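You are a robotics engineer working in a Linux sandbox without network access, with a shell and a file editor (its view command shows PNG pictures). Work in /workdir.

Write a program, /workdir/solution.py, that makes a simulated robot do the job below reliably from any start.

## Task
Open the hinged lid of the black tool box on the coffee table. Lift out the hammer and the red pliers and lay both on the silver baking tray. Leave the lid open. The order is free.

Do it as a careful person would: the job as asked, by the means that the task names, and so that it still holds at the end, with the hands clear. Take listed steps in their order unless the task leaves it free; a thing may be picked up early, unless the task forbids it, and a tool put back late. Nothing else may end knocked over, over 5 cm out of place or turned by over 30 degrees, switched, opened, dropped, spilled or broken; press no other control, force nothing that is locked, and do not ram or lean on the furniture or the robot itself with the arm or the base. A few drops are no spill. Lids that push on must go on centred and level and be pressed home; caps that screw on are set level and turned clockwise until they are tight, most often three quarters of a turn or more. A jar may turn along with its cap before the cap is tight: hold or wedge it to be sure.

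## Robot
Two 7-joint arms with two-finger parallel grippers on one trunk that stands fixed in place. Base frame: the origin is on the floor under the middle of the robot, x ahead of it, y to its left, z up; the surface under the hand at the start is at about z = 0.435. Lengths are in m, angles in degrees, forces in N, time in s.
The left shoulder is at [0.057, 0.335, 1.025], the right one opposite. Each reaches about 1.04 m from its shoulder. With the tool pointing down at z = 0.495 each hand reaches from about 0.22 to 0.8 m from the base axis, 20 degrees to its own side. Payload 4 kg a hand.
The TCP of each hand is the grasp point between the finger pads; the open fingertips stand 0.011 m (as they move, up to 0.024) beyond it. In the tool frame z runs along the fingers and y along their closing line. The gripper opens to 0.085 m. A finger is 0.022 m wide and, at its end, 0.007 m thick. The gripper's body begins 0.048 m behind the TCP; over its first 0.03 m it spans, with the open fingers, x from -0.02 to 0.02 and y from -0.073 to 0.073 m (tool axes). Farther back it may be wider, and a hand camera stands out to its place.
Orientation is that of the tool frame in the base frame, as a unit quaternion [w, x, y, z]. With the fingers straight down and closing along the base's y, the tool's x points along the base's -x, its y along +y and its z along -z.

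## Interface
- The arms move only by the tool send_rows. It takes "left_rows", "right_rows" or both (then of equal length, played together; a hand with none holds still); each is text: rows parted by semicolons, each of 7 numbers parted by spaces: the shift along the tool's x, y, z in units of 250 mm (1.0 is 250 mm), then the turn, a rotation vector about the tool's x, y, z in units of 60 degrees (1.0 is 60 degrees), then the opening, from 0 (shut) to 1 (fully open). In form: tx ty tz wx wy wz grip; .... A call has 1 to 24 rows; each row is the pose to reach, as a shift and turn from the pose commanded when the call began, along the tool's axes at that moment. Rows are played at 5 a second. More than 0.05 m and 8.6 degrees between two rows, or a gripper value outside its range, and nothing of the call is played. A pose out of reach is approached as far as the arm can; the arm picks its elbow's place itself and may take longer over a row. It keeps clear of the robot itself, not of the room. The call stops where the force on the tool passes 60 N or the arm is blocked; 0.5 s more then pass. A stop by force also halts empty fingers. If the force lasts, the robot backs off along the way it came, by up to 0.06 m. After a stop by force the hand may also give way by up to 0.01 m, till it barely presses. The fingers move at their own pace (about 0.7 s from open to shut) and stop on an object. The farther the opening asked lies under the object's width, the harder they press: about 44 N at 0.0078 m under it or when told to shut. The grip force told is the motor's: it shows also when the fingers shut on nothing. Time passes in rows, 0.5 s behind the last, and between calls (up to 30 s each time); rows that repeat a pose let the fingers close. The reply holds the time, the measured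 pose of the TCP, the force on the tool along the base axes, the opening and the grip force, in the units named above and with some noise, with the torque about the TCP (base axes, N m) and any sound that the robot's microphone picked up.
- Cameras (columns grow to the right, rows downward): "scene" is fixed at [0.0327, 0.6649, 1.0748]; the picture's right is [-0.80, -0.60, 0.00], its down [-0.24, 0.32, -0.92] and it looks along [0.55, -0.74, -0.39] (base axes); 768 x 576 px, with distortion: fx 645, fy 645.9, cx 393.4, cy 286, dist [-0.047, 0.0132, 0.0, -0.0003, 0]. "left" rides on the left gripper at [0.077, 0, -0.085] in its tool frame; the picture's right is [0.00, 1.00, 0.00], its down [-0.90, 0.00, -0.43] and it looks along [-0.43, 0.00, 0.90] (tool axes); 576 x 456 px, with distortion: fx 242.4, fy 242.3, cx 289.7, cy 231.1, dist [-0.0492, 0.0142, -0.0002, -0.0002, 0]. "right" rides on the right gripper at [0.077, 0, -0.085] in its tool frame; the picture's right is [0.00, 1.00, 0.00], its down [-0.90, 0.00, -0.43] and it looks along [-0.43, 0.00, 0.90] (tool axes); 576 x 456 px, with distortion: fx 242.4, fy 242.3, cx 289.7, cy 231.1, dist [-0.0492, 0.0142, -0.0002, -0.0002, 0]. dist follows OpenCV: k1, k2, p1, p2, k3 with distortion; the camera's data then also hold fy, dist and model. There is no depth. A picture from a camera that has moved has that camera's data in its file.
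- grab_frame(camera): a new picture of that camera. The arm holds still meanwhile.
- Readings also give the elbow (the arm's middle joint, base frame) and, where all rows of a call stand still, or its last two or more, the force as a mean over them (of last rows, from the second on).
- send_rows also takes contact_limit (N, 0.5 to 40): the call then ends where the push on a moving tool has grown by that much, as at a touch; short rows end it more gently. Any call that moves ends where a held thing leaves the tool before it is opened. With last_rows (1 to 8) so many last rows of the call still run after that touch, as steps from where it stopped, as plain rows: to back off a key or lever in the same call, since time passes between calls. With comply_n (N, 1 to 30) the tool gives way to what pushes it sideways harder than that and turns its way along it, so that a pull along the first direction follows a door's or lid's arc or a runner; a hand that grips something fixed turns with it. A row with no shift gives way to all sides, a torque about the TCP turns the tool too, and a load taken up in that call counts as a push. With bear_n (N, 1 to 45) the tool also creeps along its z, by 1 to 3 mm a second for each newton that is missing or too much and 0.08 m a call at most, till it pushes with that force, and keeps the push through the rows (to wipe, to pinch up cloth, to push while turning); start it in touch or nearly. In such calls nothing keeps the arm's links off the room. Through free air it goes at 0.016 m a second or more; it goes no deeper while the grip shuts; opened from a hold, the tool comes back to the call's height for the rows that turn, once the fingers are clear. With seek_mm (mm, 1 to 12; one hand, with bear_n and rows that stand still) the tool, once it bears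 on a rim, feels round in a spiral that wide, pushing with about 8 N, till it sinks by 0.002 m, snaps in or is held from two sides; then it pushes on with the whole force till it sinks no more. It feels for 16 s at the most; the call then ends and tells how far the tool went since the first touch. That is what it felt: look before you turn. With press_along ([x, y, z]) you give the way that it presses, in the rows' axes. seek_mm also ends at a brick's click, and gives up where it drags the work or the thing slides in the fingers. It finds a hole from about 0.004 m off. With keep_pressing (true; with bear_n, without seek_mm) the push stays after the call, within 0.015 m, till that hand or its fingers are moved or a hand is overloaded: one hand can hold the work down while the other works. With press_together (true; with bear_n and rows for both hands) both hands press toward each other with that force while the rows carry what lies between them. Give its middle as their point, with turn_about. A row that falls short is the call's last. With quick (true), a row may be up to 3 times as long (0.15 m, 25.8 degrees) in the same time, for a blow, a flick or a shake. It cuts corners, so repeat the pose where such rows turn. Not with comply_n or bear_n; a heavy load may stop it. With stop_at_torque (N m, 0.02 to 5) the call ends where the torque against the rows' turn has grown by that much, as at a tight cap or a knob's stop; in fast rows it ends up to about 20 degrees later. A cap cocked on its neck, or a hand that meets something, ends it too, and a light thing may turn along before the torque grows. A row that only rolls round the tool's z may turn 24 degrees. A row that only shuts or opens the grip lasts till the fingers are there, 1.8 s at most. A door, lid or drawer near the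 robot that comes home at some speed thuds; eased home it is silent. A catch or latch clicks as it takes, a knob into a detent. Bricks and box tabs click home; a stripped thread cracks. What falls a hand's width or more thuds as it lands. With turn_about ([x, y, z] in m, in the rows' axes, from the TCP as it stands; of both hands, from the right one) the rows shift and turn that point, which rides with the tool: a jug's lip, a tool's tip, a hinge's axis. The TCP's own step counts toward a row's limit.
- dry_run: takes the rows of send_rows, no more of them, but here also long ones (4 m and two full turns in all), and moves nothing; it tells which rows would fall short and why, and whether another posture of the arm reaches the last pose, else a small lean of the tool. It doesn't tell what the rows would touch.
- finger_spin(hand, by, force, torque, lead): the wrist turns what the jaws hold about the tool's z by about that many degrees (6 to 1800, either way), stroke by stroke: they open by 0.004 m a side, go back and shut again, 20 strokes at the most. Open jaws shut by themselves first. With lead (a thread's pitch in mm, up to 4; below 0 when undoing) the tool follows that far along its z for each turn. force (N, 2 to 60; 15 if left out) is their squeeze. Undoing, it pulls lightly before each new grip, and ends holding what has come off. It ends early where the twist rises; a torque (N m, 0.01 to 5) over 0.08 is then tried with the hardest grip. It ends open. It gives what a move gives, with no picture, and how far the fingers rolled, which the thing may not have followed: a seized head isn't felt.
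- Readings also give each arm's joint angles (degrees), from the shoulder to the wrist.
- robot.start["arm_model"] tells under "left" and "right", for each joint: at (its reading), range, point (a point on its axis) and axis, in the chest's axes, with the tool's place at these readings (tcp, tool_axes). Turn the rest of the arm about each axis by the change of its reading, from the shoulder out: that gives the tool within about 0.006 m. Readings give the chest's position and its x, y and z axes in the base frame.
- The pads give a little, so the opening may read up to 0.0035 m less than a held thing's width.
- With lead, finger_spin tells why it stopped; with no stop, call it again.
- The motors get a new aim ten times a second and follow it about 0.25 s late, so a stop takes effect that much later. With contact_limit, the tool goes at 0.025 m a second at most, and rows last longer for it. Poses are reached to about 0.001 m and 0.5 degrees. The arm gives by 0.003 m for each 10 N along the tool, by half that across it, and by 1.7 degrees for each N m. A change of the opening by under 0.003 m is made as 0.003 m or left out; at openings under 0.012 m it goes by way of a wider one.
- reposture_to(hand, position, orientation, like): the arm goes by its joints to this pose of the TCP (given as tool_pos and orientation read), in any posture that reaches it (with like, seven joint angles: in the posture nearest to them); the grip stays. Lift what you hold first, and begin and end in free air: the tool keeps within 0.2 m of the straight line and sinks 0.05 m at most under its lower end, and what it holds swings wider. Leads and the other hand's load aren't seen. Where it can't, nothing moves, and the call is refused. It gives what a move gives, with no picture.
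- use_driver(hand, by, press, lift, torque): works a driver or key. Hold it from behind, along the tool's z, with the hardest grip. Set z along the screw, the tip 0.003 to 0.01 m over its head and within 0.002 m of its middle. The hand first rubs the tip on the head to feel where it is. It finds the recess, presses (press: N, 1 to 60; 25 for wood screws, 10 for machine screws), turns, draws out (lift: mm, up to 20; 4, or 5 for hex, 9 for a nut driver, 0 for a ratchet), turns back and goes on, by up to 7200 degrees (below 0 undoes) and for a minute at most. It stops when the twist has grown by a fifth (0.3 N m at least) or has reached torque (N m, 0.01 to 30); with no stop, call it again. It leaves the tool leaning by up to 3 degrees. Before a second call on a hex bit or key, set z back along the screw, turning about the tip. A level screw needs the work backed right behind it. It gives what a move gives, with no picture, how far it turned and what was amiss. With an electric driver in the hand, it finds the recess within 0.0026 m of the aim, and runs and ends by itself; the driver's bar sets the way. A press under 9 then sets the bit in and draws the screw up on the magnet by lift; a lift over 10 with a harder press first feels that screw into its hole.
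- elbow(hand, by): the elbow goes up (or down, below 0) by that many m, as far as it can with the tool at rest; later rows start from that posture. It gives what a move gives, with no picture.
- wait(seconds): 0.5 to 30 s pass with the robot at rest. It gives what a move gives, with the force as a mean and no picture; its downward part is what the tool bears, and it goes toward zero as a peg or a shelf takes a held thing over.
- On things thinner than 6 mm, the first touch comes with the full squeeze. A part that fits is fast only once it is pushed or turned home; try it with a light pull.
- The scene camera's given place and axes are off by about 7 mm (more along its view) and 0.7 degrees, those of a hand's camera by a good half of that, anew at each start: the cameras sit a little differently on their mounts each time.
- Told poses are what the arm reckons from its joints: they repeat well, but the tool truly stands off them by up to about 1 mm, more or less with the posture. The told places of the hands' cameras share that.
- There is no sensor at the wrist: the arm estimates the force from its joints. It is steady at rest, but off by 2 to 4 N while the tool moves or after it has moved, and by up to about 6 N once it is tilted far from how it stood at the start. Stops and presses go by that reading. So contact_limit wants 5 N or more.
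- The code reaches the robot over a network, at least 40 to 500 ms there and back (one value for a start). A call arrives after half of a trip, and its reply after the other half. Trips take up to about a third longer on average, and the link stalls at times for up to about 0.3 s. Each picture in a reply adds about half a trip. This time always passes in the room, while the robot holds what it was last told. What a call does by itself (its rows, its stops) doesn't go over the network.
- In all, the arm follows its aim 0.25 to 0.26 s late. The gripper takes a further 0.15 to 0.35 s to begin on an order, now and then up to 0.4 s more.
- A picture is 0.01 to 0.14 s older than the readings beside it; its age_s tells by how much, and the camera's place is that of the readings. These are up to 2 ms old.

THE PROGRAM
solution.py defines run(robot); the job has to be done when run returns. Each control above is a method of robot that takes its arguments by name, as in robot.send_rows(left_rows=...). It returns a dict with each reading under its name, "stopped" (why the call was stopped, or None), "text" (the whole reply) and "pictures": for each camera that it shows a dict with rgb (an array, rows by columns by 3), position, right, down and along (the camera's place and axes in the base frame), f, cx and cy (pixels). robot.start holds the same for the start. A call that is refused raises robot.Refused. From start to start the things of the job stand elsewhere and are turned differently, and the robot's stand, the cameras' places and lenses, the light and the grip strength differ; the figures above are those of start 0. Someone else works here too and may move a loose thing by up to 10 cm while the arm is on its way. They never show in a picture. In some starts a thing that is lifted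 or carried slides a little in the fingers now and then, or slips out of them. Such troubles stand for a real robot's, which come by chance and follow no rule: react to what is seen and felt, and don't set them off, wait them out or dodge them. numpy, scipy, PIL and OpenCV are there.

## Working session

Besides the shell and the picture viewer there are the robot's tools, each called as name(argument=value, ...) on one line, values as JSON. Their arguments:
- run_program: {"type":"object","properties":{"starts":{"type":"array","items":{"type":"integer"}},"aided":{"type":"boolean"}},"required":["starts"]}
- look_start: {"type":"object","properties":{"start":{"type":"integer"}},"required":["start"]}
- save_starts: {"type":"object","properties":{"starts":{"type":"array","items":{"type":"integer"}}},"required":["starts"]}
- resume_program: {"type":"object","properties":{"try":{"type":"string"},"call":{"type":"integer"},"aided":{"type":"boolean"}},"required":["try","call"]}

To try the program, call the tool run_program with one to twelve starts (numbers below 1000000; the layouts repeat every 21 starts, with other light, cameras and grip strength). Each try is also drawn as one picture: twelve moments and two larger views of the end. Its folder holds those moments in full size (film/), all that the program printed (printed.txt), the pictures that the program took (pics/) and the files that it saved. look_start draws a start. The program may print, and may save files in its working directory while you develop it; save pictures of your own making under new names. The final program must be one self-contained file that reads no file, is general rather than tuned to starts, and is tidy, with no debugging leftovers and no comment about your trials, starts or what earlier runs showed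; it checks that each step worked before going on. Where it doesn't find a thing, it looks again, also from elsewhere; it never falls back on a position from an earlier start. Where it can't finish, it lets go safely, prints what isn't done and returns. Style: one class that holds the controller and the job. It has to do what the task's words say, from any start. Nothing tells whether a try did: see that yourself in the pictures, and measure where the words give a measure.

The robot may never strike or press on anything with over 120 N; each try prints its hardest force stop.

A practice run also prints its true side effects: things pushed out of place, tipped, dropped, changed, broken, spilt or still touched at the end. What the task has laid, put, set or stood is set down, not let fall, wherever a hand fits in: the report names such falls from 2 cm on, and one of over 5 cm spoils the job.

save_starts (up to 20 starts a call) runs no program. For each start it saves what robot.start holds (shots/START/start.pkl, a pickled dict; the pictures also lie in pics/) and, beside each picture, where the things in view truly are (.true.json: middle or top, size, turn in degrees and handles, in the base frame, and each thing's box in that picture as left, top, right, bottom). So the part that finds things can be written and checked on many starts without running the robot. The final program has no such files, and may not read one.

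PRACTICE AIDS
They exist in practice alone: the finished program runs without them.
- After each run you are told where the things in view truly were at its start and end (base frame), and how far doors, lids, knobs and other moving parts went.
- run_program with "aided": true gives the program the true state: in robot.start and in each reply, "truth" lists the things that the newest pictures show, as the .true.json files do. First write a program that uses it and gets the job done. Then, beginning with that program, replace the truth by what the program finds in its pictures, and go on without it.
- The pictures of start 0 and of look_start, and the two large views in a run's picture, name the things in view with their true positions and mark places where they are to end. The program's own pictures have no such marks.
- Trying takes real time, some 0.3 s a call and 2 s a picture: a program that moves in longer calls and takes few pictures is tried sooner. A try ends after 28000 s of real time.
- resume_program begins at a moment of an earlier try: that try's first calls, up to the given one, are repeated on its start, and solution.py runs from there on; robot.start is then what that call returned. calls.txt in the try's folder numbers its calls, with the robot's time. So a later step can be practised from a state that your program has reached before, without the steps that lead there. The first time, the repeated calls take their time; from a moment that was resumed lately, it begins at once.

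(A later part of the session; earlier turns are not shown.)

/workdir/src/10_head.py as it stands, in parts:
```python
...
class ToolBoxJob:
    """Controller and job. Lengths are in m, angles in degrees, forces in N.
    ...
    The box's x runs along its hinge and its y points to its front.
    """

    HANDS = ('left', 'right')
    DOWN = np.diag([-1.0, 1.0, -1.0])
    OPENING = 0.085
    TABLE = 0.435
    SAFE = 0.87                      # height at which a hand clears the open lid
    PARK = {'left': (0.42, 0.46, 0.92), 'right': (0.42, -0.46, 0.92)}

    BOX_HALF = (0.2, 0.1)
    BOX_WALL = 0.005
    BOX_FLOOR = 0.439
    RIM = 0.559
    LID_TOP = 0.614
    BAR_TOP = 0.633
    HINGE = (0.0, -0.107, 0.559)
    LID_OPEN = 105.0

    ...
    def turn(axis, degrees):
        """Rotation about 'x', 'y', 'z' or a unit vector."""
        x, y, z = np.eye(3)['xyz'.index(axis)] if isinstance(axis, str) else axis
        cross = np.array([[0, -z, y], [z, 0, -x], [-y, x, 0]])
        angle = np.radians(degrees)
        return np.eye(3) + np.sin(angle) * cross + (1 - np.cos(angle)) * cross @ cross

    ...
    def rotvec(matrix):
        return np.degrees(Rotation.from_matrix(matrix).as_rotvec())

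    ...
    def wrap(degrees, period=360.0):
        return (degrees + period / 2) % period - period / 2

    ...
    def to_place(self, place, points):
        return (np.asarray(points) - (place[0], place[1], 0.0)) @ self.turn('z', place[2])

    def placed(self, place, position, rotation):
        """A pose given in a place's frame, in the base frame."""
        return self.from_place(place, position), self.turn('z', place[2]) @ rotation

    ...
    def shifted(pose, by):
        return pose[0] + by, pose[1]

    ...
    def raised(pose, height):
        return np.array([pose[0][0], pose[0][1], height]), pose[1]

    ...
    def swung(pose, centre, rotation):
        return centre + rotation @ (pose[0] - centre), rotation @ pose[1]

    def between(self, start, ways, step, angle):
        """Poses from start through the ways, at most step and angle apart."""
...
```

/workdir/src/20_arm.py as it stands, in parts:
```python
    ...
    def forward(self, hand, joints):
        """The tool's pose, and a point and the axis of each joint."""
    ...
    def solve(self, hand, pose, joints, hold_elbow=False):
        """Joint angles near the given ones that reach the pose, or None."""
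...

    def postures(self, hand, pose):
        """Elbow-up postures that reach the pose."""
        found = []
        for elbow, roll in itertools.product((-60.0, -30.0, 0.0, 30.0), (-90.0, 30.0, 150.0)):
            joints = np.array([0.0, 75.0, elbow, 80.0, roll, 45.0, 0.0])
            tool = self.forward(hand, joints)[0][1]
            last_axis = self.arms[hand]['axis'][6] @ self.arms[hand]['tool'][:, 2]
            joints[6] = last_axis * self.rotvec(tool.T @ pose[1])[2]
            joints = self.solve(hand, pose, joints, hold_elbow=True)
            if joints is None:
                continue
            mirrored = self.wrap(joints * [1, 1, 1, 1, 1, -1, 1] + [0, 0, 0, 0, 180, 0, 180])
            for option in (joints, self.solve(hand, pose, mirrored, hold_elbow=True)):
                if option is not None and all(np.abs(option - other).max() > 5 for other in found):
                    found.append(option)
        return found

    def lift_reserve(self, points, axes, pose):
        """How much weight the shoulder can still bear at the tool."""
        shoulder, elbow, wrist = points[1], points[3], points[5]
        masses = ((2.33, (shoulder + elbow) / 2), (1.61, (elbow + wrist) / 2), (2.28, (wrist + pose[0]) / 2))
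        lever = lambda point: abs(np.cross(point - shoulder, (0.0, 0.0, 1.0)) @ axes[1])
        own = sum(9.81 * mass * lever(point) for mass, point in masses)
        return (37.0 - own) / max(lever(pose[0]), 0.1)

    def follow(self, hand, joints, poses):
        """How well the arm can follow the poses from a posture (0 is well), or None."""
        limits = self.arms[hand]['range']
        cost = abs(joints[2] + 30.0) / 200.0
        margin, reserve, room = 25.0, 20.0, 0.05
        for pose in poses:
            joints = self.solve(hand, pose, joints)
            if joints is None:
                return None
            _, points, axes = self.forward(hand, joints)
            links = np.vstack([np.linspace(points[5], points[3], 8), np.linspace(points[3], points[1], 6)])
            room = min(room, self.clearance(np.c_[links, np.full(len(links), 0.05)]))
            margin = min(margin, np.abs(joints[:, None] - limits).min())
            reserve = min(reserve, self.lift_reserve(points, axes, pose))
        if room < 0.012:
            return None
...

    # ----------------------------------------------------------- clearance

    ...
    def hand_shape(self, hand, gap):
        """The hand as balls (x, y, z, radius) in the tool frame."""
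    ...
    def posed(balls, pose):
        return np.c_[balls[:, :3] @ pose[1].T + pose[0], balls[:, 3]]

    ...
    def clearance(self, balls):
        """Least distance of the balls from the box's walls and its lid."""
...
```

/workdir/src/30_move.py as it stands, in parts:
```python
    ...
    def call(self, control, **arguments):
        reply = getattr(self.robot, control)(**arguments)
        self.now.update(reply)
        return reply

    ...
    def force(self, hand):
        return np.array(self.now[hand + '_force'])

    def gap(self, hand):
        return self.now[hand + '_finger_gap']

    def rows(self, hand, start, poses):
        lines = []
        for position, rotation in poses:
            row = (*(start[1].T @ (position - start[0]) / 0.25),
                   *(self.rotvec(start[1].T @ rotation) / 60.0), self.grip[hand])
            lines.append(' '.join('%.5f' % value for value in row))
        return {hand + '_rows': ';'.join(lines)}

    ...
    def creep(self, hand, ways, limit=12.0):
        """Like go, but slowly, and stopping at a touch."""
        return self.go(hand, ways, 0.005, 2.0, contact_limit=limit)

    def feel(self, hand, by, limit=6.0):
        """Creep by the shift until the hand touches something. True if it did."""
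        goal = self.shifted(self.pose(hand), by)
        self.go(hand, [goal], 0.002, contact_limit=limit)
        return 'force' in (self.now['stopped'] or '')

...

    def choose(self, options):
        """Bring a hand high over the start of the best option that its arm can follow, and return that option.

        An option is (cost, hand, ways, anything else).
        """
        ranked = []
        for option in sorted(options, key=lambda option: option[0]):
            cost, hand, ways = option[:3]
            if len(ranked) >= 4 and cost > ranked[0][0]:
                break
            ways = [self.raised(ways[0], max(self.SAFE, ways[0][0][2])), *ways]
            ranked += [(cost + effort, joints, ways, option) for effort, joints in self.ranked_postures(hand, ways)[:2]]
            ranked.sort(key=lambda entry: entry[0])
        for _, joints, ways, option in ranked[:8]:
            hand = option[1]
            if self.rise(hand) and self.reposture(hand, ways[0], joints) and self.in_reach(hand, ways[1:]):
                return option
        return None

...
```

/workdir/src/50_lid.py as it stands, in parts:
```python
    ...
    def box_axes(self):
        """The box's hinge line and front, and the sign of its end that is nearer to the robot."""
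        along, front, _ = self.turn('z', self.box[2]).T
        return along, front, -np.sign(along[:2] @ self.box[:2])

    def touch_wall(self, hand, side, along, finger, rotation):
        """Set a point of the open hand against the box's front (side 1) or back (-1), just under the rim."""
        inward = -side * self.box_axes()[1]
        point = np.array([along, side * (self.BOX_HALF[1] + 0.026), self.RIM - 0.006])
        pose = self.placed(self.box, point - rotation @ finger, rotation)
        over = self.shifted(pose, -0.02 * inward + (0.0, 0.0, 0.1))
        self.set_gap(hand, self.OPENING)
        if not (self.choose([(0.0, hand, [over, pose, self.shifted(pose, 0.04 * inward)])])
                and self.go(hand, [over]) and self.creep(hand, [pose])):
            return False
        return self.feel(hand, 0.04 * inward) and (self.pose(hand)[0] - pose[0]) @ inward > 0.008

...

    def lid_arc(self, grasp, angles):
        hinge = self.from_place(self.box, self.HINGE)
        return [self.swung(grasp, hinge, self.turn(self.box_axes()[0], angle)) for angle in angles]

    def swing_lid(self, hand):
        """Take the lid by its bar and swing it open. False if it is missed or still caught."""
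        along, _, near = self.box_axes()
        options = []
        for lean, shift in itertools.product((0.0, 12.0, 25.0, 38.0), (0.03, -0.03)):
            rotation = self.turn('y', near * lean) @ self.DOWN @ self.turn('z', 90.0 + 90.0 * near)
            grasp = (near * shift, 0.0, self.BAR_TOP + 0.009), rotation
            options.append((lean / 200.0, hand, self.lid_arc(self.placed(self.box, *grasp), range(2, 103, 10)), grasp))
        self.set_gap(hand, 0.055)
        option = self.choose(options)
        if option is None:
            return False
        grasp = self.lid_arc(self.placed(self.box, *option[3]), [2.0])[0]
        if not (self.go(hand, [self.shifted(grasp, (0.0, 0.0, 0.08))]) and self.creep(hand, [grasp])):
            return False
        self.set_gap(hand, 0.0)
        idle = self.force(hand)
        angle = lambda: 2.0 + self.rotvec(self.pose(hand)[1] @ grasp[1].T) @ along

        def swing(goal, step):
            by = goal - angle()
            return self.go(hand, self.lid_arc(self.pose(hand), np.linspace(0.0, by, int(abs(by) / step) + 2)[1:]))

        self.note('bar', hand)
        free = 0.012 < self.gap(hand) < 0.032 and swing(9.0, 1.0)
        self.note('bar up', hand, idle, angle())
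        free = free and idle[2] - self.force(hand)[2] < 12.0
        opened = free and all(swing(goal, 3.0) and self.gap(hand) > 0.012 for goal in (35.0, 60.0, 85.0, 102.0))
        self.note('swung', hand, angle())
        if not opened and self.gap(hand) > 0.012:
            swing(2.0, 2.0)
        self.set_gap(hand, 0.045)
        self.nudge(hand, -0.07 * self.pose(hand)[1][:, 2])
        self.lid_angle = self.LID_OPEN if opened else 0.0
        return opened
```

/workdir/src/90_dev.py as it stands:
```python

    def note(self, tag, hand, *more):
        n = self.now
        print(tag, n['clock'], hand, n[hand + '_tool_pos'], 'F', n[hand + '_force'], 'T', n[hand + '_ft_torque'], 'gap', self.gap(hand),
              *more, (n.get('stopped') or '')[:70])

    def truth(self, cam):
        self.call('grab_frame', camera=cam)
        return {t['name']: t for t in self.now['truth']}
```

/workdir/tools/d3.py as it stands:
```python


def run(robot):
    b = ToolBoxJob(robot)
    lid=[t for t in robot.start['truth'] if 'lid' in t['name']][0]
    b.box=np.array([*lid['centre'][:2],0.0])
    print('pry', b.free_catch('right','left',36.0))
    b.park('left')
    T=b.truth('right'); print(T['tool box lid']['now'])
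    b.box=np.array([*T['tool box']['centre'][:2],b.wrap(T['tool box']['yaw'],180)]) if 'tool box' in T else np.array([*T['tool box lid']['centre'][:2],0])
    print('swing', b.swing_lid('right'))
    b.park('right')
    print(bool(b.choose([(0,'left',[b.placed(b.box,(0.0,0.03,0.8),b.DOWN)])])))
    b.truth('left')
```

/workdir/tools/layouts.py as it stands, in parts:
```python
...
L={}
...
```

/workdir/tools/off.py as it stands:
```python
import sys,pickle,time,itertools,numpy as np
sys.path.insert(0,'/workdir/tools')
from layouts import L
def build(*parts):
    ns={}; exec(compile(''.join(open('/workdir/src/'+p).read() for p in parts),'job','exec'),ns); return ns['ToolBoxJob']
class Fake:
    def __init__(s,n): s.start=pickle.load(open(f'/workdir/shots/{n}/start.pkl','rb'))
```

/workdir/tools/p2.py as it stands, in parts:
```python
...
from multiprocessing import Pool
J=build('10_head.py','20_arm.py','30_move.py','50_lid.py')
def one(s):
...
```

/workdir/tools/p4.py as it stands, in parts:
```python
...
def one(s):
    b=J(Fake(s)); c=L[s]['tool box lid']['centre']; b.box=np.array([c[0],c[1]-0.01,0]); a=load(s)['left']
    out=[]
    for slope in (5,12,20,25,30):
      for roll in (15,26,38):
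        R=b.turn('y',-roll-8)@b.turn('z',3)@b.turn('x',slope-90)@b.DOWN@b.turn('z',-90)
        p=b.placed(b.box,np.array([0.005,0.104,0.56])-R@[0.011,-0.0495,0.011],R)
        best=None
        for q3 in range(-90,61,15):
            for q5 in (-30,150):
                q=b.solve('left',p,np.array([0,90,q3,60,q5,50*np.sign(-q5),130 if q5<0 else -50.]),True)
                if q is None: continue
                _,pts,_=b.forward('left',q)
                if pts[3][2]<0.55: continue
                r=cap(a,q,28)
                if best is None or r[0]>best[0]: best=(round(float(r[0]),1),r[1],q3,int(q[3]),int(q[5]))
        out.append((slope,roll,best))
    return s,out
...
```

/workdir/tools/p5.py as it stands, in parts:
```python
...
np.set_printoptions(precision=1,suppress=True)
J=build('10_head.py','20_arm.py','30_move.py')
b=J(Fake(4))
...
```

View /workdir/out/a.jpg

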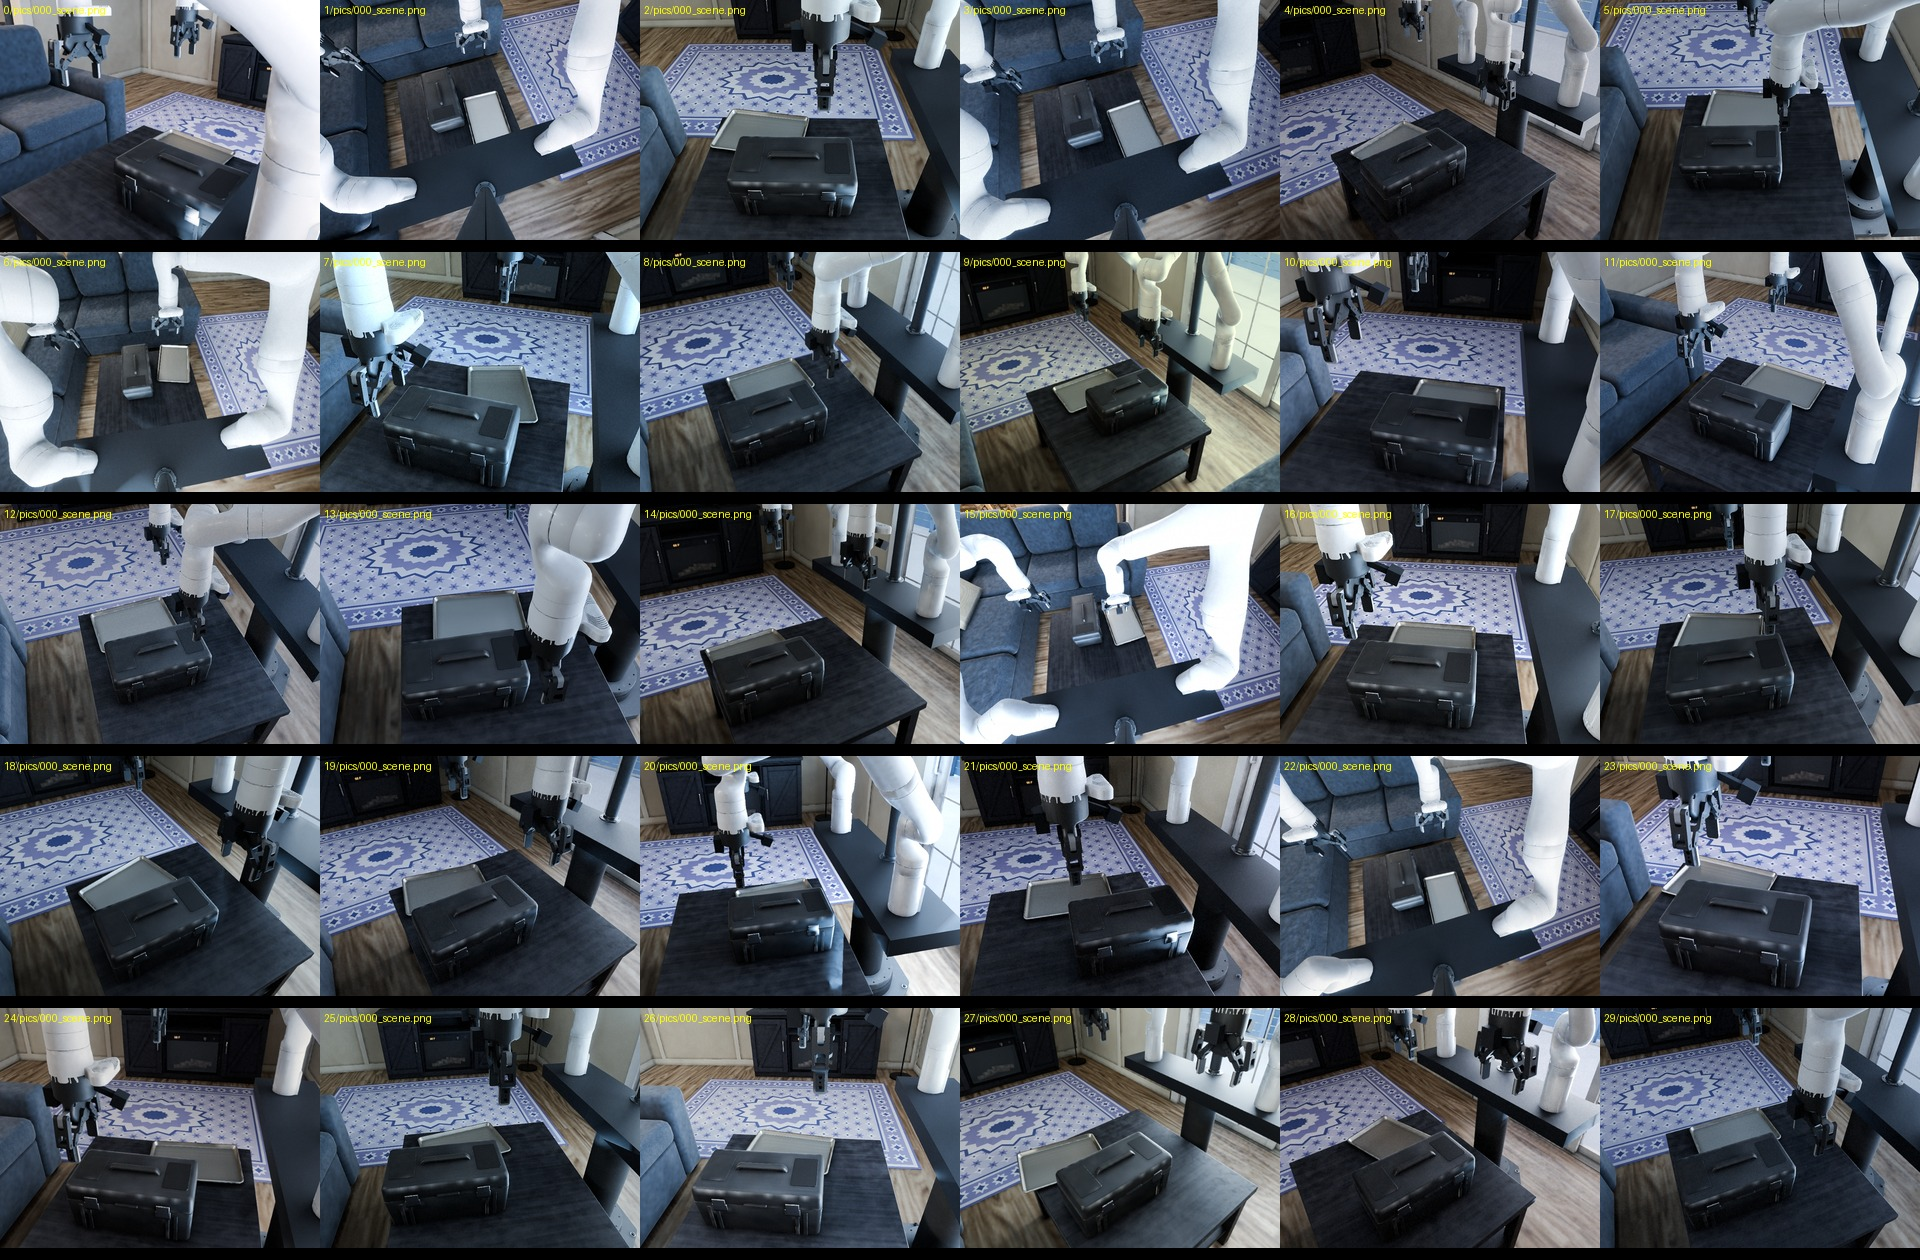

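```bash
cd /workdir && python - <<'EOF'
p='/workdir/src/20_arm.py'
s=open(p).read()
i=s.index('    def postures('); j=s.index('    # ----------------------------------------------------------- clearance')
s=s[:i]+'''    def postures(self, hand, pose):
        """Elbow-up postures that reach the pose."""
        found = []
        last_axis = self.arms[hand]['axis'][6] @ self.arms[hand]['tool'][:, 2]
        for elbow in (-30.0, -45.0, -60.0, -75.0, -10.0, 10.0, 35.0):
            for roll in (-90.0, 30.0, 150.0):
                joints = np.array([0.0, 75.0, elbow, 80.0, roll, 45.0, 0.0])
                joints[6] = last_axis * self.rotvec(self.forward(hand, joints)[0][1].T @ pose[1])[2]
                joints = self.solve(hand, pose, joints, hold_elbow=True)
                if joints is not None:
                    mirrored = self.wrap(joints * [1, 1, 1, 1, 1, -1, 1] + [0, 0, 0, 0, 180, 0, 180])
                    found += [joints, self.solve(hand, pose, mirrored, hold_elbow=True)]
                    break
        return [joints for joints in found if joints is not None]

    def strain(self, points, axes, pose, load):
        """The largest share of a motor's torque that the arm's weight and a load on the tool take up."""
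        shoulder, elbow, wrist = points[1], points[3], points[5]
        torque = np.cross(pose[0] - points, load)
        for carriers, weight, centre in ((3, 22.9, (shoulder + elbow) / 2), (5, 15.8, (elbow + wrist) / 2),
                                         (7, 22.4, (wrist + pose[0]) / 2)):
            torque[:carriers] += np.cross(centre - points[:carriers], (0.0, 0.0, -weight))
        return np.abs((torque * axes).sum(axis=1) / self.MOTOR_TORQUE).max()

    def follow(self, hand, joints, poses, loads):
        """The effort of following the poses from a posture (0 is easy), or None if the arm cannot."""
        limits = self.arms[hand]['range']
        effort = abs(joints[2] + 30.0) / 300.0
        margin, strain, room = 25.0, 0.7, 0.05
        for pose, load in zip(poses, loads):
            joints = self.solve(hand, pose, joints)
            if joints is None:
                return None
            _, points, axes = self.forward(hand, joints)
            links = np.vstack([np.linspace(points[5], points[3], 8), np.linspace(points[3], points[1], 6)])
            room = min(room, self.clearance(np.c_[links, np.full(len(links), 0.05)]))
            margin = min(margin, np.abs(joints[:, None] - limits).min())
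            strain = max(strain, self.strain(points, axes, pose, load))
            if room < 0.012 or points[3, 2] < self.LOWEST_ELBOW:
                return None
        return effort + ((25.0 - margin) / 20.0) ** 2 + ((strain - 0.7) / 0.25) ** 2 + (0.05 - room) / 0.04

    def ranked_postures(self, hand, ways, load):
        """(effort, posture at the first way) for following the ways, best first. The load acts from the second on."""
        free = [ways[0]] + self.between(ways[0], ways[1:2], 0.12, 22.0)[:-1]
        laden = ways[1:2] + self.between(ways[min(1, len(ways) - 1)], ways[2:], 0.12, 22.0)
        loads = [np.zeros(3)] * len(free) + [load] * len(laden)
        options = [(self.follow(hand, joints, free + laden, loads), joints) for joints in self.postures(hand, ways[0])]
        return sorted((option for option in options if option[0] is not None), key=lambda option: option[0])

'''+s[j:]
open(p,'w').write(s)
p='/workdir/src/10_head.py'
s=open(p).read()
s=s.replace('''    BOX_HALF =''','''    MOTOR_TORQUE = np.array([36.5, 36.5, 36.5, 36.5, 8.3, 8.3, 8.3])
    LOWEST_ELBOW = 0.72

    BOX_HALF =''',1).replace("-0.46, 0.92)}\n\n","-0.46, 0.92)}\n")
open(p,'w').write(s)
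p='/workdir/src/30_move.py'
s=open(p).read()
s=s.replace("def choose(self, options):","def choose(self, options, load=(0.0, 0.0, 0.0)):")
s=s.replace("""            ranked += [(cost + effort, joints, ways, option) for effort, joints in self.ranked_postures(hand, ways)[:2]]
""","""            for effort, joints in self.ranked_postures(hand, ways, load)[:2]:
                ranked.append((cost + effort, joints, ways, option))
""")
s=s.replace("""        for _, joints, ways, option in ranked[:8]:
            hand = option[1]
""","""        for _, joints, ways, option in ranked[:8]:
            hand = option[1]
            self.log('choose', hand, round(_, 2), round(option[0], 2), joints.round().tolist())
""")
open(p,'w').write(s)

p='/workdir/src/50_lid.py'
s=open(p).read()
i=s.index('    def touch_wall('); j=s.index('    def lid_arc(')
s=s[:i]+'''    def wall_pose(self, side, along, finger, rotation):
        """A point of the open hand just under the rim, a little way off the box's front (side 1) or back (-1)."""
        point = np.array([along, side * (self.BOX_HALF[1] + 0.026), self.RIM - 0.005])
        return self.placed(self.box, point - rotation @ finger, rotation)

    def touch_wall(self, options, inward, load):
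        """Set the fingertips against a wall. Gives the option taken, or None if the wall is not where it was seen."""
        self.set_gap(options[0][1], self.OPENING)
        option = self.choose(options, load)
        if option is None:
            return None
        hand, pose = option[1], option[2][0]
        touched = (self.go(hand, [self.shifted(pose, -0.02 * inward + (0.0, 0.0, 0.1))]) and self.creep(hand, [pose])
                   and self.feel(hand, 0.04 * inward) and (self.pose(hand)[0] - pose[0]) @ inward > 0.008)
        return option if touched else None

    def free_catch(self, behind, ahead, push):
        """Lift the lid's tab past its catch, which may hold more than the box weighs.

        One hand backs the box. The other pins its front with one finger and rolls about it, so
        that its second finger comes up under the tab.
        """
        _, front, near = self.box_axes()
        pinning = np.array([0.011, -near * 0.046, 0.011])
        lifting = np.array([0.011, near * 0.0495, 0.011])
        rolled = lambda pose, by: self.swung(pose, pose[0] + pose[1] @ pinning, self.turn(front, near * by))
        backs, pries = [], []
        for lean, flip in itertools.product((35.0, 50.0), (1.0, -1.0)):
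            rotation = self.turn('x', lean) @ self.DOWN @ self.turn('z', 90.0 * flip)
            pose = self.wall_pose(-1, near * 0.085, np.array([0.011 * flip, 0.0, 0.011]), rotation)
            backs.append((lean / 100.0 - flip / 5.0, behind, [pose, self.shifted(pose, 0.03 * front)]))
        for roll in (26.0, 19.0, 12.0):
            rotation = (self.turn('y', near * roll) @ self.turn('z', -near * 3.5) @ self.turn('x', -60.0)
                        @ self.DOWN @ self.turn('z', -90.0))
            pose = self.wall_pose(1, -near * 0.015, lifting, rotation)
            pries.append((-roll / 70.0, ahead, [pose, rolled(self.shifted(pose, -0.035 * front), 14.0)], roll))
        backed = self.touch_wall(backs, front, -push * front)
        backing = self.pose(behind)
        option = backed and self.touch_wall(pries, -front, push * front - (0.0, 0.0, 14.0))
        if option:
            for angles in (np.zeros(8), np.r_[np.zeros(4), np.linspace(1.0, 18.0 + option[3] / 5.0, 20)]):
                start = self.pose(ahead)
                self.call('send_rows', **self.rows(ahead, start, [rolled(start, angle) for angle in angles]),
                          bear_n=push, press_along=(start[1].T @ -front).tolist(), keep_pressing=True)
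                self.note('pry', ahead, self.now[ahead + '_joint angles'], (self.to_place(self.box, [self.pose(ahead)[0] + self.pose(ahead)[1] @ f for f in (pinning, lifting)]) * 1000).round(1).tolist())
        if self.pose(ahead)[0][2] < self.SAFE - 0.05:
            self.nudge(ahead, 0.05 * front, 0.004)
        if backed:
            self.go(behind, [backing], 0.003)
        if self.pose(behind)[0][2] < self.SAFE - 0.05:
            self.nudge(behind, -0.03 * front)
        self.rise(ahead)
        self.rise(behind)
        return bool(option)

'''+s[j:]
s=s.replace("option = self.choose(options)\n        if option is None:\n            return False","option = self.choose(options, (0.0, 0.0, -6.0))\n        if option is None:\n            return False")
s=s.replace("        idle = self.force(hand)\n","        idle, height = self.force(hand), self.pose(hand)[0][2]\n")
s=s.replace("free = free and idle[2] - self.force(hand)[2] < 12.0","free = free and idle[2] - self.force(hand)[2] < 14.0 and self.pose(hand)[0][2] > height + 0.0075")
open(p,'w').write(s)
open('/workdir/src/90_dev.py','a').write('''
    def log(self, *what):
        print(*what)
''')
EOF
cat > tools/p6.py <<'EOF'
from off import *
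np.set_printoptions(precision=2,suppress=True)
J=build('10_head.py','20_arm.py','30_move.py','50_lid.py','90_dev.py')
class K(J):
    def set_gap(s,*a): pass
    def rise(s,h): return True
    def reposture(s,h,p,j): s.j=j; return True
    def in_reach(s,*a): return True
    def touch_wall(s,options,inward,load):
        t=time.time(); o=s.choose(options,load)
        if o:
            q=s.j; st=[]
            ways=[s.raised(o[2][0],0.87)]+o[2]
            for p in s.between(ways[0],ways[1:],0.12,7):
                q=s.solve(o[1],p,q); _,pts,ax=s.forward(o[1],q); st.append(s.strain(pts,ax,p,load))
            print('     ',np.array(st[-3:]),q.round(),pts[3],round(time.time()-t,1))
        return o if o and o[1]=='right' else None
    def nudge(s,*a): pass
    def go(s,*a): pass
for s in (0,10,9,16,1,2,7,12,4,19,13,15):
    b=K(Fake(s)); c=L[s]['tool box lid']['centre']; b.box=np.array([c[0],c[1],0]); print(s,c)
    b.free_catch('right','left',30.0)
EOF
cd tools; python p6.py
```

```text
0 [0.406, 0.061, 0.602]
choose right 1.13 0.15 [-28.0, 37.0, -60.0, 135.0, -6.0, 9.0, 73.0]
      [0.51 0.56 0.57] [ -6.  89. -29. 124.  11. -30.  85.] [ 0.48 -0.38  1.04] 0.3
choose left 1.15 -0.17 [-73.0, 79.0, -75.0, 134.0, -145.0, -21.0, -101.0]
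      [0.69 0.7  0.71] [ -77.  123.  -43.  110. -115.  -13.  -69.] [0.13 0.68 0.8 ] 0.3
10 [0.433, 0.061, 0.602]
choose right 0.75 0.15 [-28.0, 39.0, -60.0, 131.0, 3.0, 13.0, 66.0]
      [0.52 0.56 0.57] [ -5.  86. -27. 120.  18. -25.  76.] [ 0.48 -0.37  1.06] 0.3
choose left 1.13 -0.17 [-70.0, 79.0, -75.0, 129.0, -149.0, -22.0, -98.0]
      [0.67 0.68 0.7 ] [ -73.  122.  -46.  107. -121.  -14.  -66.] [0.16 0.67 0.8 ] 0.3
9 [0.467, 0.111, 0.602]
choose right 0.27 0.15 [-12.0, 36.0, -45.0, 123.0, -26.0, 16.0, 90.0]
      [0.56 0.6  0.61] [ -5.  89. -39. 112. -13. -19. 106.] [ 0.48 -0.38  1.03] 0.2
choose left 0.95 -0.17 [-73.0, 79.0, -75.0, 119.0, -158.0, -34.0, -86.0]
      [0.65 0.67 0.68] [ -75.  121.  -52.  100. -134.  -24.  -54.] [0.15 0.68 0.81] 0.3
16 [0.52, 0.073, 0.602]
choose right 0.2 0.15 [-18.0, 39.0, -45.0, 115.0, -16.0, 24.0, 88.0]
      [0.58 0.6  0.61] [-10.  86. -36. 106.  -6.  -7. 101.] [ 0.47 -0.41  1.06] 0.2
choose left 1.03 -0.17 [-63.0, 79.0, -75.0, 113.0, -158.0, -31.0, -90.0]
      [0.62 0.64 0.65] [ -64.  122.  -57.   95. -135.  -21.  -57.] [0.21 0.66 0.81] 0.3
1 [0.572, 0.111, 0.602]
choose right 0.15 0.15 [-4.0, 40.0, -30.0, 104.0, -28.0, 31.0, 95.0]
      [0.6  0.63 0.63] [ -3.  85. -34.  94. -26.   2. 116.] [ 0.48 -0.36  1.07] 0.1
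choose left 1.14 -0.27 [-63.0, 81.0, -75.0, 104.0, 18.0, 37.0, 102.0]
      [0.7  0.64 0.67] [-63. 123. -62.  84.  35.  29. 140.] [0.21 0.65 0.8 ] 0.2
2 [0.57, 0.065, 0.602]
choose right 0.15 0.15 [-10.0, 39.0, -30.0, 107.0, -29.0, 34.0, 101.0]
      [0.59 0.64 0.62] [ -9.  85. -34.  97. -28.   3. 122.] [ 0.47 -0.4   1.07] 0.2
choose left 1.04 -0.17 [-57.0, 80.0, -75.0, 104.0, -160.0, -34.0, -89.0]
      [0.67 0.62 0.63] [ -57.  121.  -62.   87. -140.  -24.  -56.] [0.25 0.64 0.81] 0.2
7 [0.57, 0.166, 0.602]
choose right 0.15 0.15 [3.0, 41.0, -30.0, 101.0, -26.0, 29.0, 88.0]
      [0.6  0.63 0.63] [  4.  85. -34.  90. -23.   1. 106.] [ 0.48 -0.31  1.07] 0.1
choose left 1.31 -0.27 [-68.0, 82.0, -75.0, 99.0, -164.0, -45.0, -73.0]
      [0.79 0.74 0.72] [ -68.  122.  -63.   80. -146.  -38.  -38.] [0.19 0.67 0.81] 0.2
12 [0.613, 0.111, 0.602]
choose right 0.15 0.15 [-4.0, 44.0, -30.0, 96.0, -23.0, 36.0, 91.0]
      [0.6  0.63 0.63] [ -2.  84. -32.  86. -20.  10. 108.] [ 0.48 -0.35  1.07] 0.1
choose left 1.28 -0.27 [-59.0, 82.0, -75.0, 96.0, 17.0, 40.0, 103.0]
      [0.75 0.69 0.68] [-58. 123. -67.  77.  32.  33. 140.] [0.24 0.64 0.8 ] 0.2
4 [0.694, 0.061, 0.602]
choose right 0.15 0.15 [-9.0, 51.0, -30.0, 80.0, -16.0, 48.0, 90.0]
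      [0.6  0.61 0.64] [ -4.  86. -29.  71. -14.  26. 104.] [ 0.48 -0.37  1.06] 0.1
choose left 0.94 -0.17 [-41.0, 74.0, -60.0, 78.0, -7.0, 46.0, 112.0]
      [0.85 0.87 0.89] [-38. 114. -60.  62.   4.  35. 146.] [0.36 0.58 0.86] 0.2
19 [0.674, 0.061, 0.602]
choose right 0.15 0.15 [-9.0, 48.0, -30.0, 85.0, -18.0, 45.0, 92.0]
      [0.6  0.61 0.61] [ -5.  85. -29.  76. -15.  22. 106.] [ 0.48 -0.37  1.06] 0.1
choose left 1.02 -0.17 [-43.0, 73.0, -60.0, 83.0, -8.0, 44.0, 113.0]
      [0.87 0.89 0.9 ] [-40. 114. -59.  67.   4.  32. 147.] [0.35 0.59 0.86] 0.2
13 [0.718, 0.161, 0.602]
choose right 0.22 0.15 [-3.0, 60.0, -45.0, 69.0, 7.0, 48.0, 67.0]
      [0.68 0.69 0.73] [  3.  92. -41.  57.  12.  30.  79.] [ 0.48 -0.31  1.01] 0.1
choose left 1.58 -0.17 [-45.0, 78.0, -60.0, 64.0, -3.0, 63.0, 113.0]
      [0.92 0.89 0.91] [-41. 113. -60.  48.   3.  52. 147.] [0.35 0.59 0.87] 0.2
15 [0.706, 0.161, 0.602]
choose right 0.2 0.15 [2.0, 54.0, -30.0, 72.0, -13.0, 46.0, 79.0]
      [0.7  0.72 0.76] [  7.  88. -30.  61. -10.  27.  93.] [ 0.48 -0.29  1.04] 0.1
choose left 1.36 -0.17 [-46.0, 77.0, -60.0, 67.0, -3.0, 61.0, 113.0]
      [0.89 0.9  0.92] [-42. 113. -60.  51.   4.  50. 148.] [0.34 0.6  0.87] 0.2
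```

```bash
cd /workdir && sed -i "s/'left',36.0/'left',30.0/" tools/d3.py && cat src/10_head.py src/20_arm.py src/30_move.py src/50_lid.py src/90_dev.py tools/d3.py > solution.py
```

```text
(no output)
```

run_program(starts=[42,62,15,4], aided=true)

```text
start 42: the program ran to its end; ended at 118 s after 41 calls; force stops 0; side effects: none; picture: runs/019_start42/film.png
truly, at the start (base frame, m): tool box lid middle [0.406, 0.061, 0.602], turned to -0.0 degrees (shut 0.0, open 105.0); baking tray middle [0.59, -0.287, 0.444], turned -3.0 degrees
truly, at the end (base frame, m): tool box lid middle [0.402, -0.118, 0.652], turned to 105.0 degrees (shut 0.0, open 105.0); hammer middle [0.407, 0.031, 0.455], turned 178.0 degrees; baking tray middle [0.59, -0.287, 0.444], turned -3.0 degrees; pliers middle [0.409, 0.124, 0.447], turned 178.0 degrees; tool box middle [0.408, 0.056, 0.496], turned 178.0 degrees
truly, parts that move: tool box lid turns from 0 (shut) to 105 (open) degrees: -0 at the start, -0 to 105 on the way, 105 at the end
choose right 1.14 0.15 [-28.0, 37.0, -60.0, 135.0, -6.0, 9.0, 73.0]
choose left 1.15 -0.17 [-73.0, 79.0, -75.0, 134.0, -145.0, -21.0, -101.0]
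pry 41.6 left [0.3744, 0.1644, 0.5375] F [-7.1, 25.2, -1.2] T [0.3, -0.11, -0.87] gap 0.0854 [-66.0, 117.0, -45.0, 106.7, -124.5, -15.4, -78.8] [[-76.9, 87.0, 531.8], [16.5, 89.7, 551.4]] 
pry 47.0 left [0.3732, 0.1604, 0.5479] F [-3.2, 31.4, -8.1] T [0.43, -0.16, -0.67] gap 0.085 [-72.2, 119.7, -38.6, 112.5, -110.9, -1.8, -68.6] [[-73.0, 83.0, 526.3], [7.6, 85.5, 577.4]] 
pry True
choose left 0.1 0.0 [-61.0, 31.0, -60.0, 108.0, -148.0, -59.0, -12.0]
2.4
choose right 0.21 0.0 [23.0, 44.0, -45.0, 91.0, -146.0, -58.0, -80.0]
bar 81.0 right [0.3795, 0.0564, 0.6462] F [-1.7, -2.8, 3.2] T [-0.16, -0.04, 0.25] gap 0.0218 
bar up 83.2 right [0.379, 0.0459, 0.6572] F [-0.3, 2.9, -6.3] T [-0.03, -0.66, 0.2] gap 0.0218 [-1.7 -2.8  3.2] 9.06034872107103 
swung 92.0 right [0.3717, -0.1499, 0.648] F [-0.5, 7.1, -8.3] T [0.19, 0.09, -0.01] gap 0.0218 101.76875870353322 
swing True
choose right 0.1 0.0 [-61.0, 31.0, -60.0, 108.0, -148.0, -59.0, -12.0]
choose left 0.0 0 [14.0, 32.0, -30.0, 105.0, 20.0, 49.0, 128.0]
True

start 62: the program ran to its end; ended at 129 s after 41 calls; force stops 0; side effects: none; picture: runs/019_start62/film.png
truly, at the start (base frame, m): tool box lid middle [0.424, 0.061, 0.602], turned to -0.0 degrees (shut 0.0, open 105.0); baking tray middle [0.402, -0.23, 0.444], turned 7.0 degrees
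truly, at the end (base frame, m): tool box lid middle [0.42, -0.116, 0.652], turned to 105.0 degrees (shut 0.0, open 105.0); hammer middle [0.425, 0.034, 0.455], turned 178.0 degrees; baking tray middle [0.402, -0.23, 0.444], turned 7.0 degrees; pliers middle [0.428, 0.126, 0.447], turned 178.0 degrees; tool box middle [0.426, 0.059, 0.496], turned 178.0 degrees
truly, parts that move: tool box lid turns from 0 (shut) to 105 (open) degrees: -0 at the start, -0 to 105 on the way, 105 at the end
choose right 0.87 0.15 [-28.0, 38.0, -60.0, 132.0, 1.0, 12.0, 68.0]
choose left 1.13 -0.17 [-71.0, 79.0, -75.0, 131.0, -148.0, -22.0, -99.0]
pry 44.6 left [0.3928, 0.1663, 0.538] F [-7.0, 26.3, -1.6] T [-0.21, -0.14, -0.56] gap 0.0864 [-64.4, 116.6, -46.9, 104.5, -128.0, -16.7, -76.7] [[-76.5, 88.7, 532.1], [16.9, 91.8, 552.0]] 
pry 50.3 left [0.391, 0.1629, 0.5493] F [-3.3, 28.8, -9.1] T [0.09, -0.16, -0.58] gap 0.0857 [-72.3, 120.6, -41.9, 110.5, -115.0, -4.9, -65.5] [[-73.2, 85.1, 527.8], [7.5, 88.5, 578.9]] 
pry True
choose left 0.1 0.0 [-61.0, 31.0, -60.0, 108.0, -148.0, -59.0, -12.0]
2.4
choose right 0.2 0.0 [23.0, 45.0, -45.0, 88.0, -146.0, -60.0, -78.0]
bar 88.9 right [0.3979, 0.0569, 0.646] F [-0.4, -2.1, 1.4] T [-0.34, 0.23, 0.06] gap 0.0218 
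bar up 91.3 right [0.3974, 0.0467, 0.6566] F [-1.1, 1.9, -6.3] T [-0.38, -0.43, -0.28] gap 0.0218 [-0.4 -2.1  1.4] 8.948299011716067 
swung 101.1 right [0.39, -0.1483, 0.6473] F [-2.3, 12.4, -4.8] T [-0.05, 0.14, -0.36] gap 0.0218 102.17999948827311 
swing True
choose right 0.1 0.0 [-61.0, 31.0, -60.0, 108.0, -148.0, -59.0, -12.0]
choose left 0.0 0 [13.0, 33.0, -30.0, 102.0, 21.0, 50.0, 130.0]
True

start 15: the program ran to its end; ended at 103 s after 41 calls; force stops 0; side effects: none; picture: runs/019_start15/film.png
truly, at the start (base frame, m): tool box lid middle [0.706, 0.161, 0.602], turned to -0.0 degrees (shut 0.0, open 105.0); baking tray middle [0.662, -0.143, 0.444], turned -173.0 degrees
truly, at the end (base frame, m): tool box lid middle [0.705, -0.021, 0.652], turned to 105.0 degrees (shut 0.0, open 105.0); hammer middle [0.708, 0.128, 0.455], turned 179.0 degrees; baking tray middle [0.662, -0.143, 0.444], turned -173.0 degrees; pliers middle [0.71, 0.221, 0.447], turned 179.0 degrees; tool box middle [0.709, 0.153, 0.496], turned 179.0 degrees
truly, parts that move: tool box lid turns from 0 (shut) to 105 (open) degrees: -0 at the start, -0 to 105 on the way, 105 at the end
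choose right 0.2 0.15 [2.0, 54.0, -30.0, 72.0, -13.0, 46.0, 79.0]
choose left 1.36 -0.17 [-46.0, 77.0, -60.0, 67.0, -3.0, 61.0, 113.0]
pry 31.7 left [0.6747, 0.2631, 0.5373] F [-1.5, 23.9, -5.6] T [-0.03, 0.04, -1.27] gap 0.0863 [-34.8, 110.8, -55.3, 40.3, 2.9, 59.3, 133.1] [[-76.3, 85.0, 531.3], [16.9, 89.2, 551.6]] 
pry 37.0 left [0.674, 0.2567, 0.5514] F [1.0, 30.0, -7.5] T [0.68, 0.14, -1.3] gap 0.0861 [-44.2, 113.1, -61.4, 57.0, 7.1, 42.3, 151.8] [[-72.1, 78.7, 529.9], [8.5, 82.5, 581.0]] 
pry True
choose left 0.1 0.0 [-61.0, 31.0, -60.0, 108.0, -148.0, -59.0, -12.0]
2.0
choose right 1.12 0.19 [62.0, 61.0, 35.0, 58.0, -4.0, 39.0, 130.0]
bar 71.2 right [0.6799, 0.1529, 0.6456] F [0.3, 1.3, 3.5] T [-0.12, 0.4, -0.3] gap 0.0221 
bar up 73.1 right [0.6796, 0.143, 0.656] F [3.5, 3.6, -2.1] T [0.08, 0.09, -0.01] gap 0.0221 [0.3 1.3 3.5] 8.60286264014399 
swung 81.9 right [0.6748, -0.0532, 0.6483] F [-2.5, 3.4, -5.6] T [0.05, 0.37, 0.45] gap 0.0221 101.8631675685803 
swing True
choose right 0.1 0.0 [-61.0, 31.0, -60.0, 108.0, -148.0, -59.0, -12.0]
choose left 0.07 0 [3.0, 62.0, -30.0, 43.0, -154.0, -81.0, -23.0]
True

start 4: the program ran to its end; ended at 133 s after 41 calls; force stops 0; side effects: none; picture: runs/019_start4/film.png
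truly, at the start (base frame, m): tool box lid middle [0.694, 0.061, 0.602], turned to -0.0 degrees (shut 0.0, open 105.0); baking tray middle [0.611, -0.248, 0.444], turned -167.0 degrees
truly, at the end (base frame, m): tool box lid middle [0.69, -0.119, 0.652], turned to 105.0 degrees (shut 0.0, open 105.0); hammer middle [0.695, 0.031, 0.455], turned 178.0 degrees; baking tray middle [0.611, -0.248, 0.444], turned -167.0 degrees; pliers middle [0.697, 0.124, 0.447], turned 178.0 degrees; tool box middle [0.696, 0.056, 0.496], turned 178.0 degrees
truly, parts that move: tool box lid turns from 0 (shut) to 105 (open) degrees: -0 at the start, -0 to 105 on the way, 105 at the end
choose right 0.15 0.15 [-9.0, 51.0, -30.0, 80.0, -16.0, 48.0, 90.0]
choose left 0.94 -0.17 [-41.0, 74.0, -60.0, 78.0, -7.0, 46.0, 112.0]
pry 43.4 left [0.6638, 0.1638, 0.5385] F [-3.7, 25.4, -2.2] T [-0.09, 0.33, -1.08] gap 0.0864 [-30.9, 110.3, -56.2, 52.4, 2.4, 44.6, 130.5] [[-75.2, 85.7, 532.5], [18.0, 89.9, 552.8]] 
pry 48.9 left [0.6634, 0.1565, 0.5507] F [0.8, 28.2, -8.2] T [0.52, -0.14, -1.18] gap 0.0861 [-39.0, 115.3, -63.5, 65.5, 9.1, 29.1, 149.0] [[-70.7, 78.5, 529.2], [9.7, 82.3, 580.6]] 
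pry True
choose left 0.1 0.0 [-61.0, 31.0, -60.0, 108.0, -148.0, -59.0, -12.0]
2.4
choose right 0.68 0.19 [61.0, 52.0, 35.0, 80.0, -3.0, 25.0, 135.0]
bar 86.2 right [0.6674, 0.0545, 0.646] F [-0.2, -0.2, 1.3] T [-0.13, -0.01, -0.29] gap 0.0219 
bar up 88.5 right [0.6671, 0.0442, 0.6568] F [2.4, 2.1, -3.1] T [0.05, 0.17, -0.08] gap 0.0219 [-0.2 -0.2  1.3] 8.87221355365574 
swung 98.0 right [0.6591, -0.1511, 0.6477] F [-0.2, 3.3, -5.5] T [-0.1, -0.27, -0.15] gap 0.0219 101.80953231050073 
swing True
choose right 0.1 0.0 [-61.0, 31.0, -60.0, 108.0, -148.0, -59.0, -12.0]
choose left 0.08 0 [13.0, 65.0, -30.0, 35.0, 27.0, 84.0, 152.0]
True
```

```bash
cd /workdir && cat > tools/res.py <<'EOF'


def resumed(robot, shot):
    import pickle
    class R:
        pass
    r = R(); r.start = pickle.load(open('/workdir/shots/%d/start.pkl' % shot, 'rb'))
    b = ToolBoxJob(r); b.robot = robot
    b.call('wait', seconds=0.5)
    for h in b.HANDS: b.grip[h] = min(1.0, b.gap(h) / 0.085)
    return b
EOF
cat > tools/d4.py <<'EOF'


def run(robot):
    b = resumed(robot, 4); h='left'
    def tell(*names):
        T=b.truth(h)
        for n in names:
            t=T.get(n)
            print('   ',n,t and (np.round(b.to_place(b.box,t['centre']),4).tolist(),t['yaw'],t['tilt'],t['foot_top_z']))
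        return T
    T=b.truth(h); b.box=np.array([*T['tool box']['centre'][:2],b.wrap(T['tool box']['yaw'],180)]); b.lid_angle=105
    H=np.array([*T['hammer']['centre'][:2],b.wrap(T['hammer']['yaw'],180)])
    R=b.turn('x',-7)@b.turn('y',-8)@b.DOWN@b.turn('z',180)
    g=b.placed(H,np.array([-0.095,0,0.446])-R@[0,0,0.024],R)
    b.set_gap(h,0.048)
    put=b.shifted(g,[0,0.23,-0.003])
    b.choose([(0,h,[g,b.raised(g,0.7),b.raised(put,0.7),put])]); b.go(h,[b.raised(g,0.6)]); b.note('over',h); b.creep(h,[g]); b.note('down',h)
    b.set_gap(h,0); b.note('shut',h); tell('hammer','pliers')
    b.go(h,[b.raised(g,0.55)],0.01); b.call('wait',seconds=1); b.note('up',h); tell('hammer')
    b.go(h,[b.raised(g,0.7),b.raised(put,0.7),b.raised(put,0.52)]); b.call('wait',seconds=1); b.note('carried',h); tell('hammer')
    b.go(h,[put],0.005); b.note('put',h); tell('hammer'); b.set_gap(h,0.05); b.rise(h); b.set_gap(h,0)
    # drag
    P=np.array([*T['pliers']['centre'][:2],b.wrap(T['pliers']['yaw'],180)])
    R=b.turn('x',18)@b.DOWN@b.turn('z',90)
    edge=np.array([0.011,0,0.024])
    for x in (-0.05,):
        d=b.placed(P,np.array([x,0.0,0.47])-R@edge,R)
        print('clear',b.clearance(b.posed(b.hand_shape(h,0.0),b.shifted(d,[0,0,-0.02]))),b.clearance(b.posed(b.hand_shape(h,0.0),b.shifted(d,[0,-0.06,-0.02]))))
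        b.choose([(0,h,[d,b.shifted(d,[0,-0.06,-0.02])])]); b.go(h,[b.shifted(d,[0,-0.02,0.13])]); tell('pliers'); b.creep(h,[d]); b.note('d',h)
    for x,y in ((-0.075,0),(-0.05,0),(-0.025,0),(0.0,0),(0.03,0),(0.06,0),(0.075,0)):
        d=b.placed(P,np.array([x,y,0.465])-R@edge,R)
        b.go(h,[d],0.01); t=b.feel(h,[0,0,-0.035],5); p=b.pose(h); print(x,y,t,(p[0]+p[1]@edge).round(4),b.force(h)); b.go(h,[d],0.01)
    tell('pliers')
EOF
cat src/10_head.py src/20_arm.py src/30_move.py src/50_lid.py src/90_dev.py tools/res.py tools/d4.py > solution.py
```

```text
(no output)
```

resume_program(try="019_start62", call=41, aided=true)

```text
start 62: the program ran to its end; ended at 215 s after 47 calls; force stops 0; side effects: hammer was dropped, not set down; hammer was let fall 10 cm into its place; picture: runs/020_start62/film.png
truly, at the start (base frame, m): tool box lid middle [0.424, 0.061, 0.602], turned to -0.0 degrees (shut 0.0, open 105.0); baking tray middle [0.402, -0.23, 0.444], turned 7.0 degrees
truly, at the end (base frame, m): tool box lid middle [0.42, -0.116, 0.652], turned to 105.0 degrees (shut 0.0, open 105.0); hammer middle [0.424, 0.236, 0.451], turned -177.0 degrees; baking tray middle [0.402, -0.23, 0.444], turned 7.0 degrees; pliers middle [0.428, 0.127, 0.447], turned 178.0 degrees; tool box middle [0.426, 0.059, 0.497], turned 178.0 degrees
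truly, parts that move: tool box lid turns from 0 (shut) to 105 (open) degrees: -0 at the start, -0 to 105 on the way, 105 at the end
over 139.3 left [0.3264, 0.0396, 0.5992] F [0.0, 0.8, -0.9] T [0.01, -0.12, 0.15] gap 0.0483 
down 146.0 left [0.3278, 0.0398, 0.4701] F [-0.5, 0.0, -0.6] T [-0.18, -0.12, 0.24] gap 0.0483 
shut 148.1 left [0.3277, 0.0396, 0.4703] F [-0.6, -0.4, -0.4] T [-0.26, -0.1, 0.2] gap 0.0248 
    hammer ([-0.0001, -0.025, 0.455], 178.0, 0, [0.439, 0.47])
    pliers ([-0.0003, 0.067, 0.447], 178.0, 1, [0.437, 0.456])
up 152.7 left [0.3264, 0.0412, 0.55] F [-0.2, -0.2, -7.2] T [-0.11, -0.2, 0.05] gap 0.0248 
    hammer ([-0.0012, -0.0231, 0.534], 178.0, 0, [0.517, 0.551])
carried 157.5 left [0.3267, 0.2138, 0.7003] F [-0.9, -0.3, -6.3] T [0.06, -0.15, 0.19] gap 0.0248 
    hammer ([-0.0072, 0.1498, 0.684], 178.0, 1, [0.666, 0.701])
put 165.5 left [0.3258, 0.2419, 0.5672] F [-0.3, -0.2, -4.2] T [-0.06, -0.11, 0.33] gap 0.0248 
    hammer ([-0.0083, 0.1798, 0.551], 179.0, 2, [0.533, 0.569])
clear 0.004626928905705617 -0.003179103939111253
    pliers ([-0.0003, 0.067, 0.447], 178.0, 1, [0.437, 0.456])
d 181.1 left [0.3782, 0.1095, 0.4884] F [0.1, -0.8, 1.3] T [0.16, -0.13, 0.22] gap 0.0 
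-0.075 0 True [0.3525 0.1285 0.4549] [ 0.7 -0.6  0.2]
-0.05 0 True [0.3773 0.1278 0.4559] [ 0.4  0.3 -0.7]
-0.025 0 True [0.4036 0.1262 0.4577] [-0.1 -0.6  1.7]
0.0 0 True [0.4282 0.1261 0.4607] [-0.2  1.3  0.8]
0.03 0 True [0.458  0.1244 0.4575] [-1.   0.2  0.3]
0.06 0 True [0.4883 0.1237 0.4532] [ 0.6  0.2 -1.4]
0.075 0 True [0.5018 0.124  0.4457] [0.1 0.1 0. ]
    pliers ([-0.0004, 0.068, 0.447], 178.0, 1, [0.437, 0.456])
```

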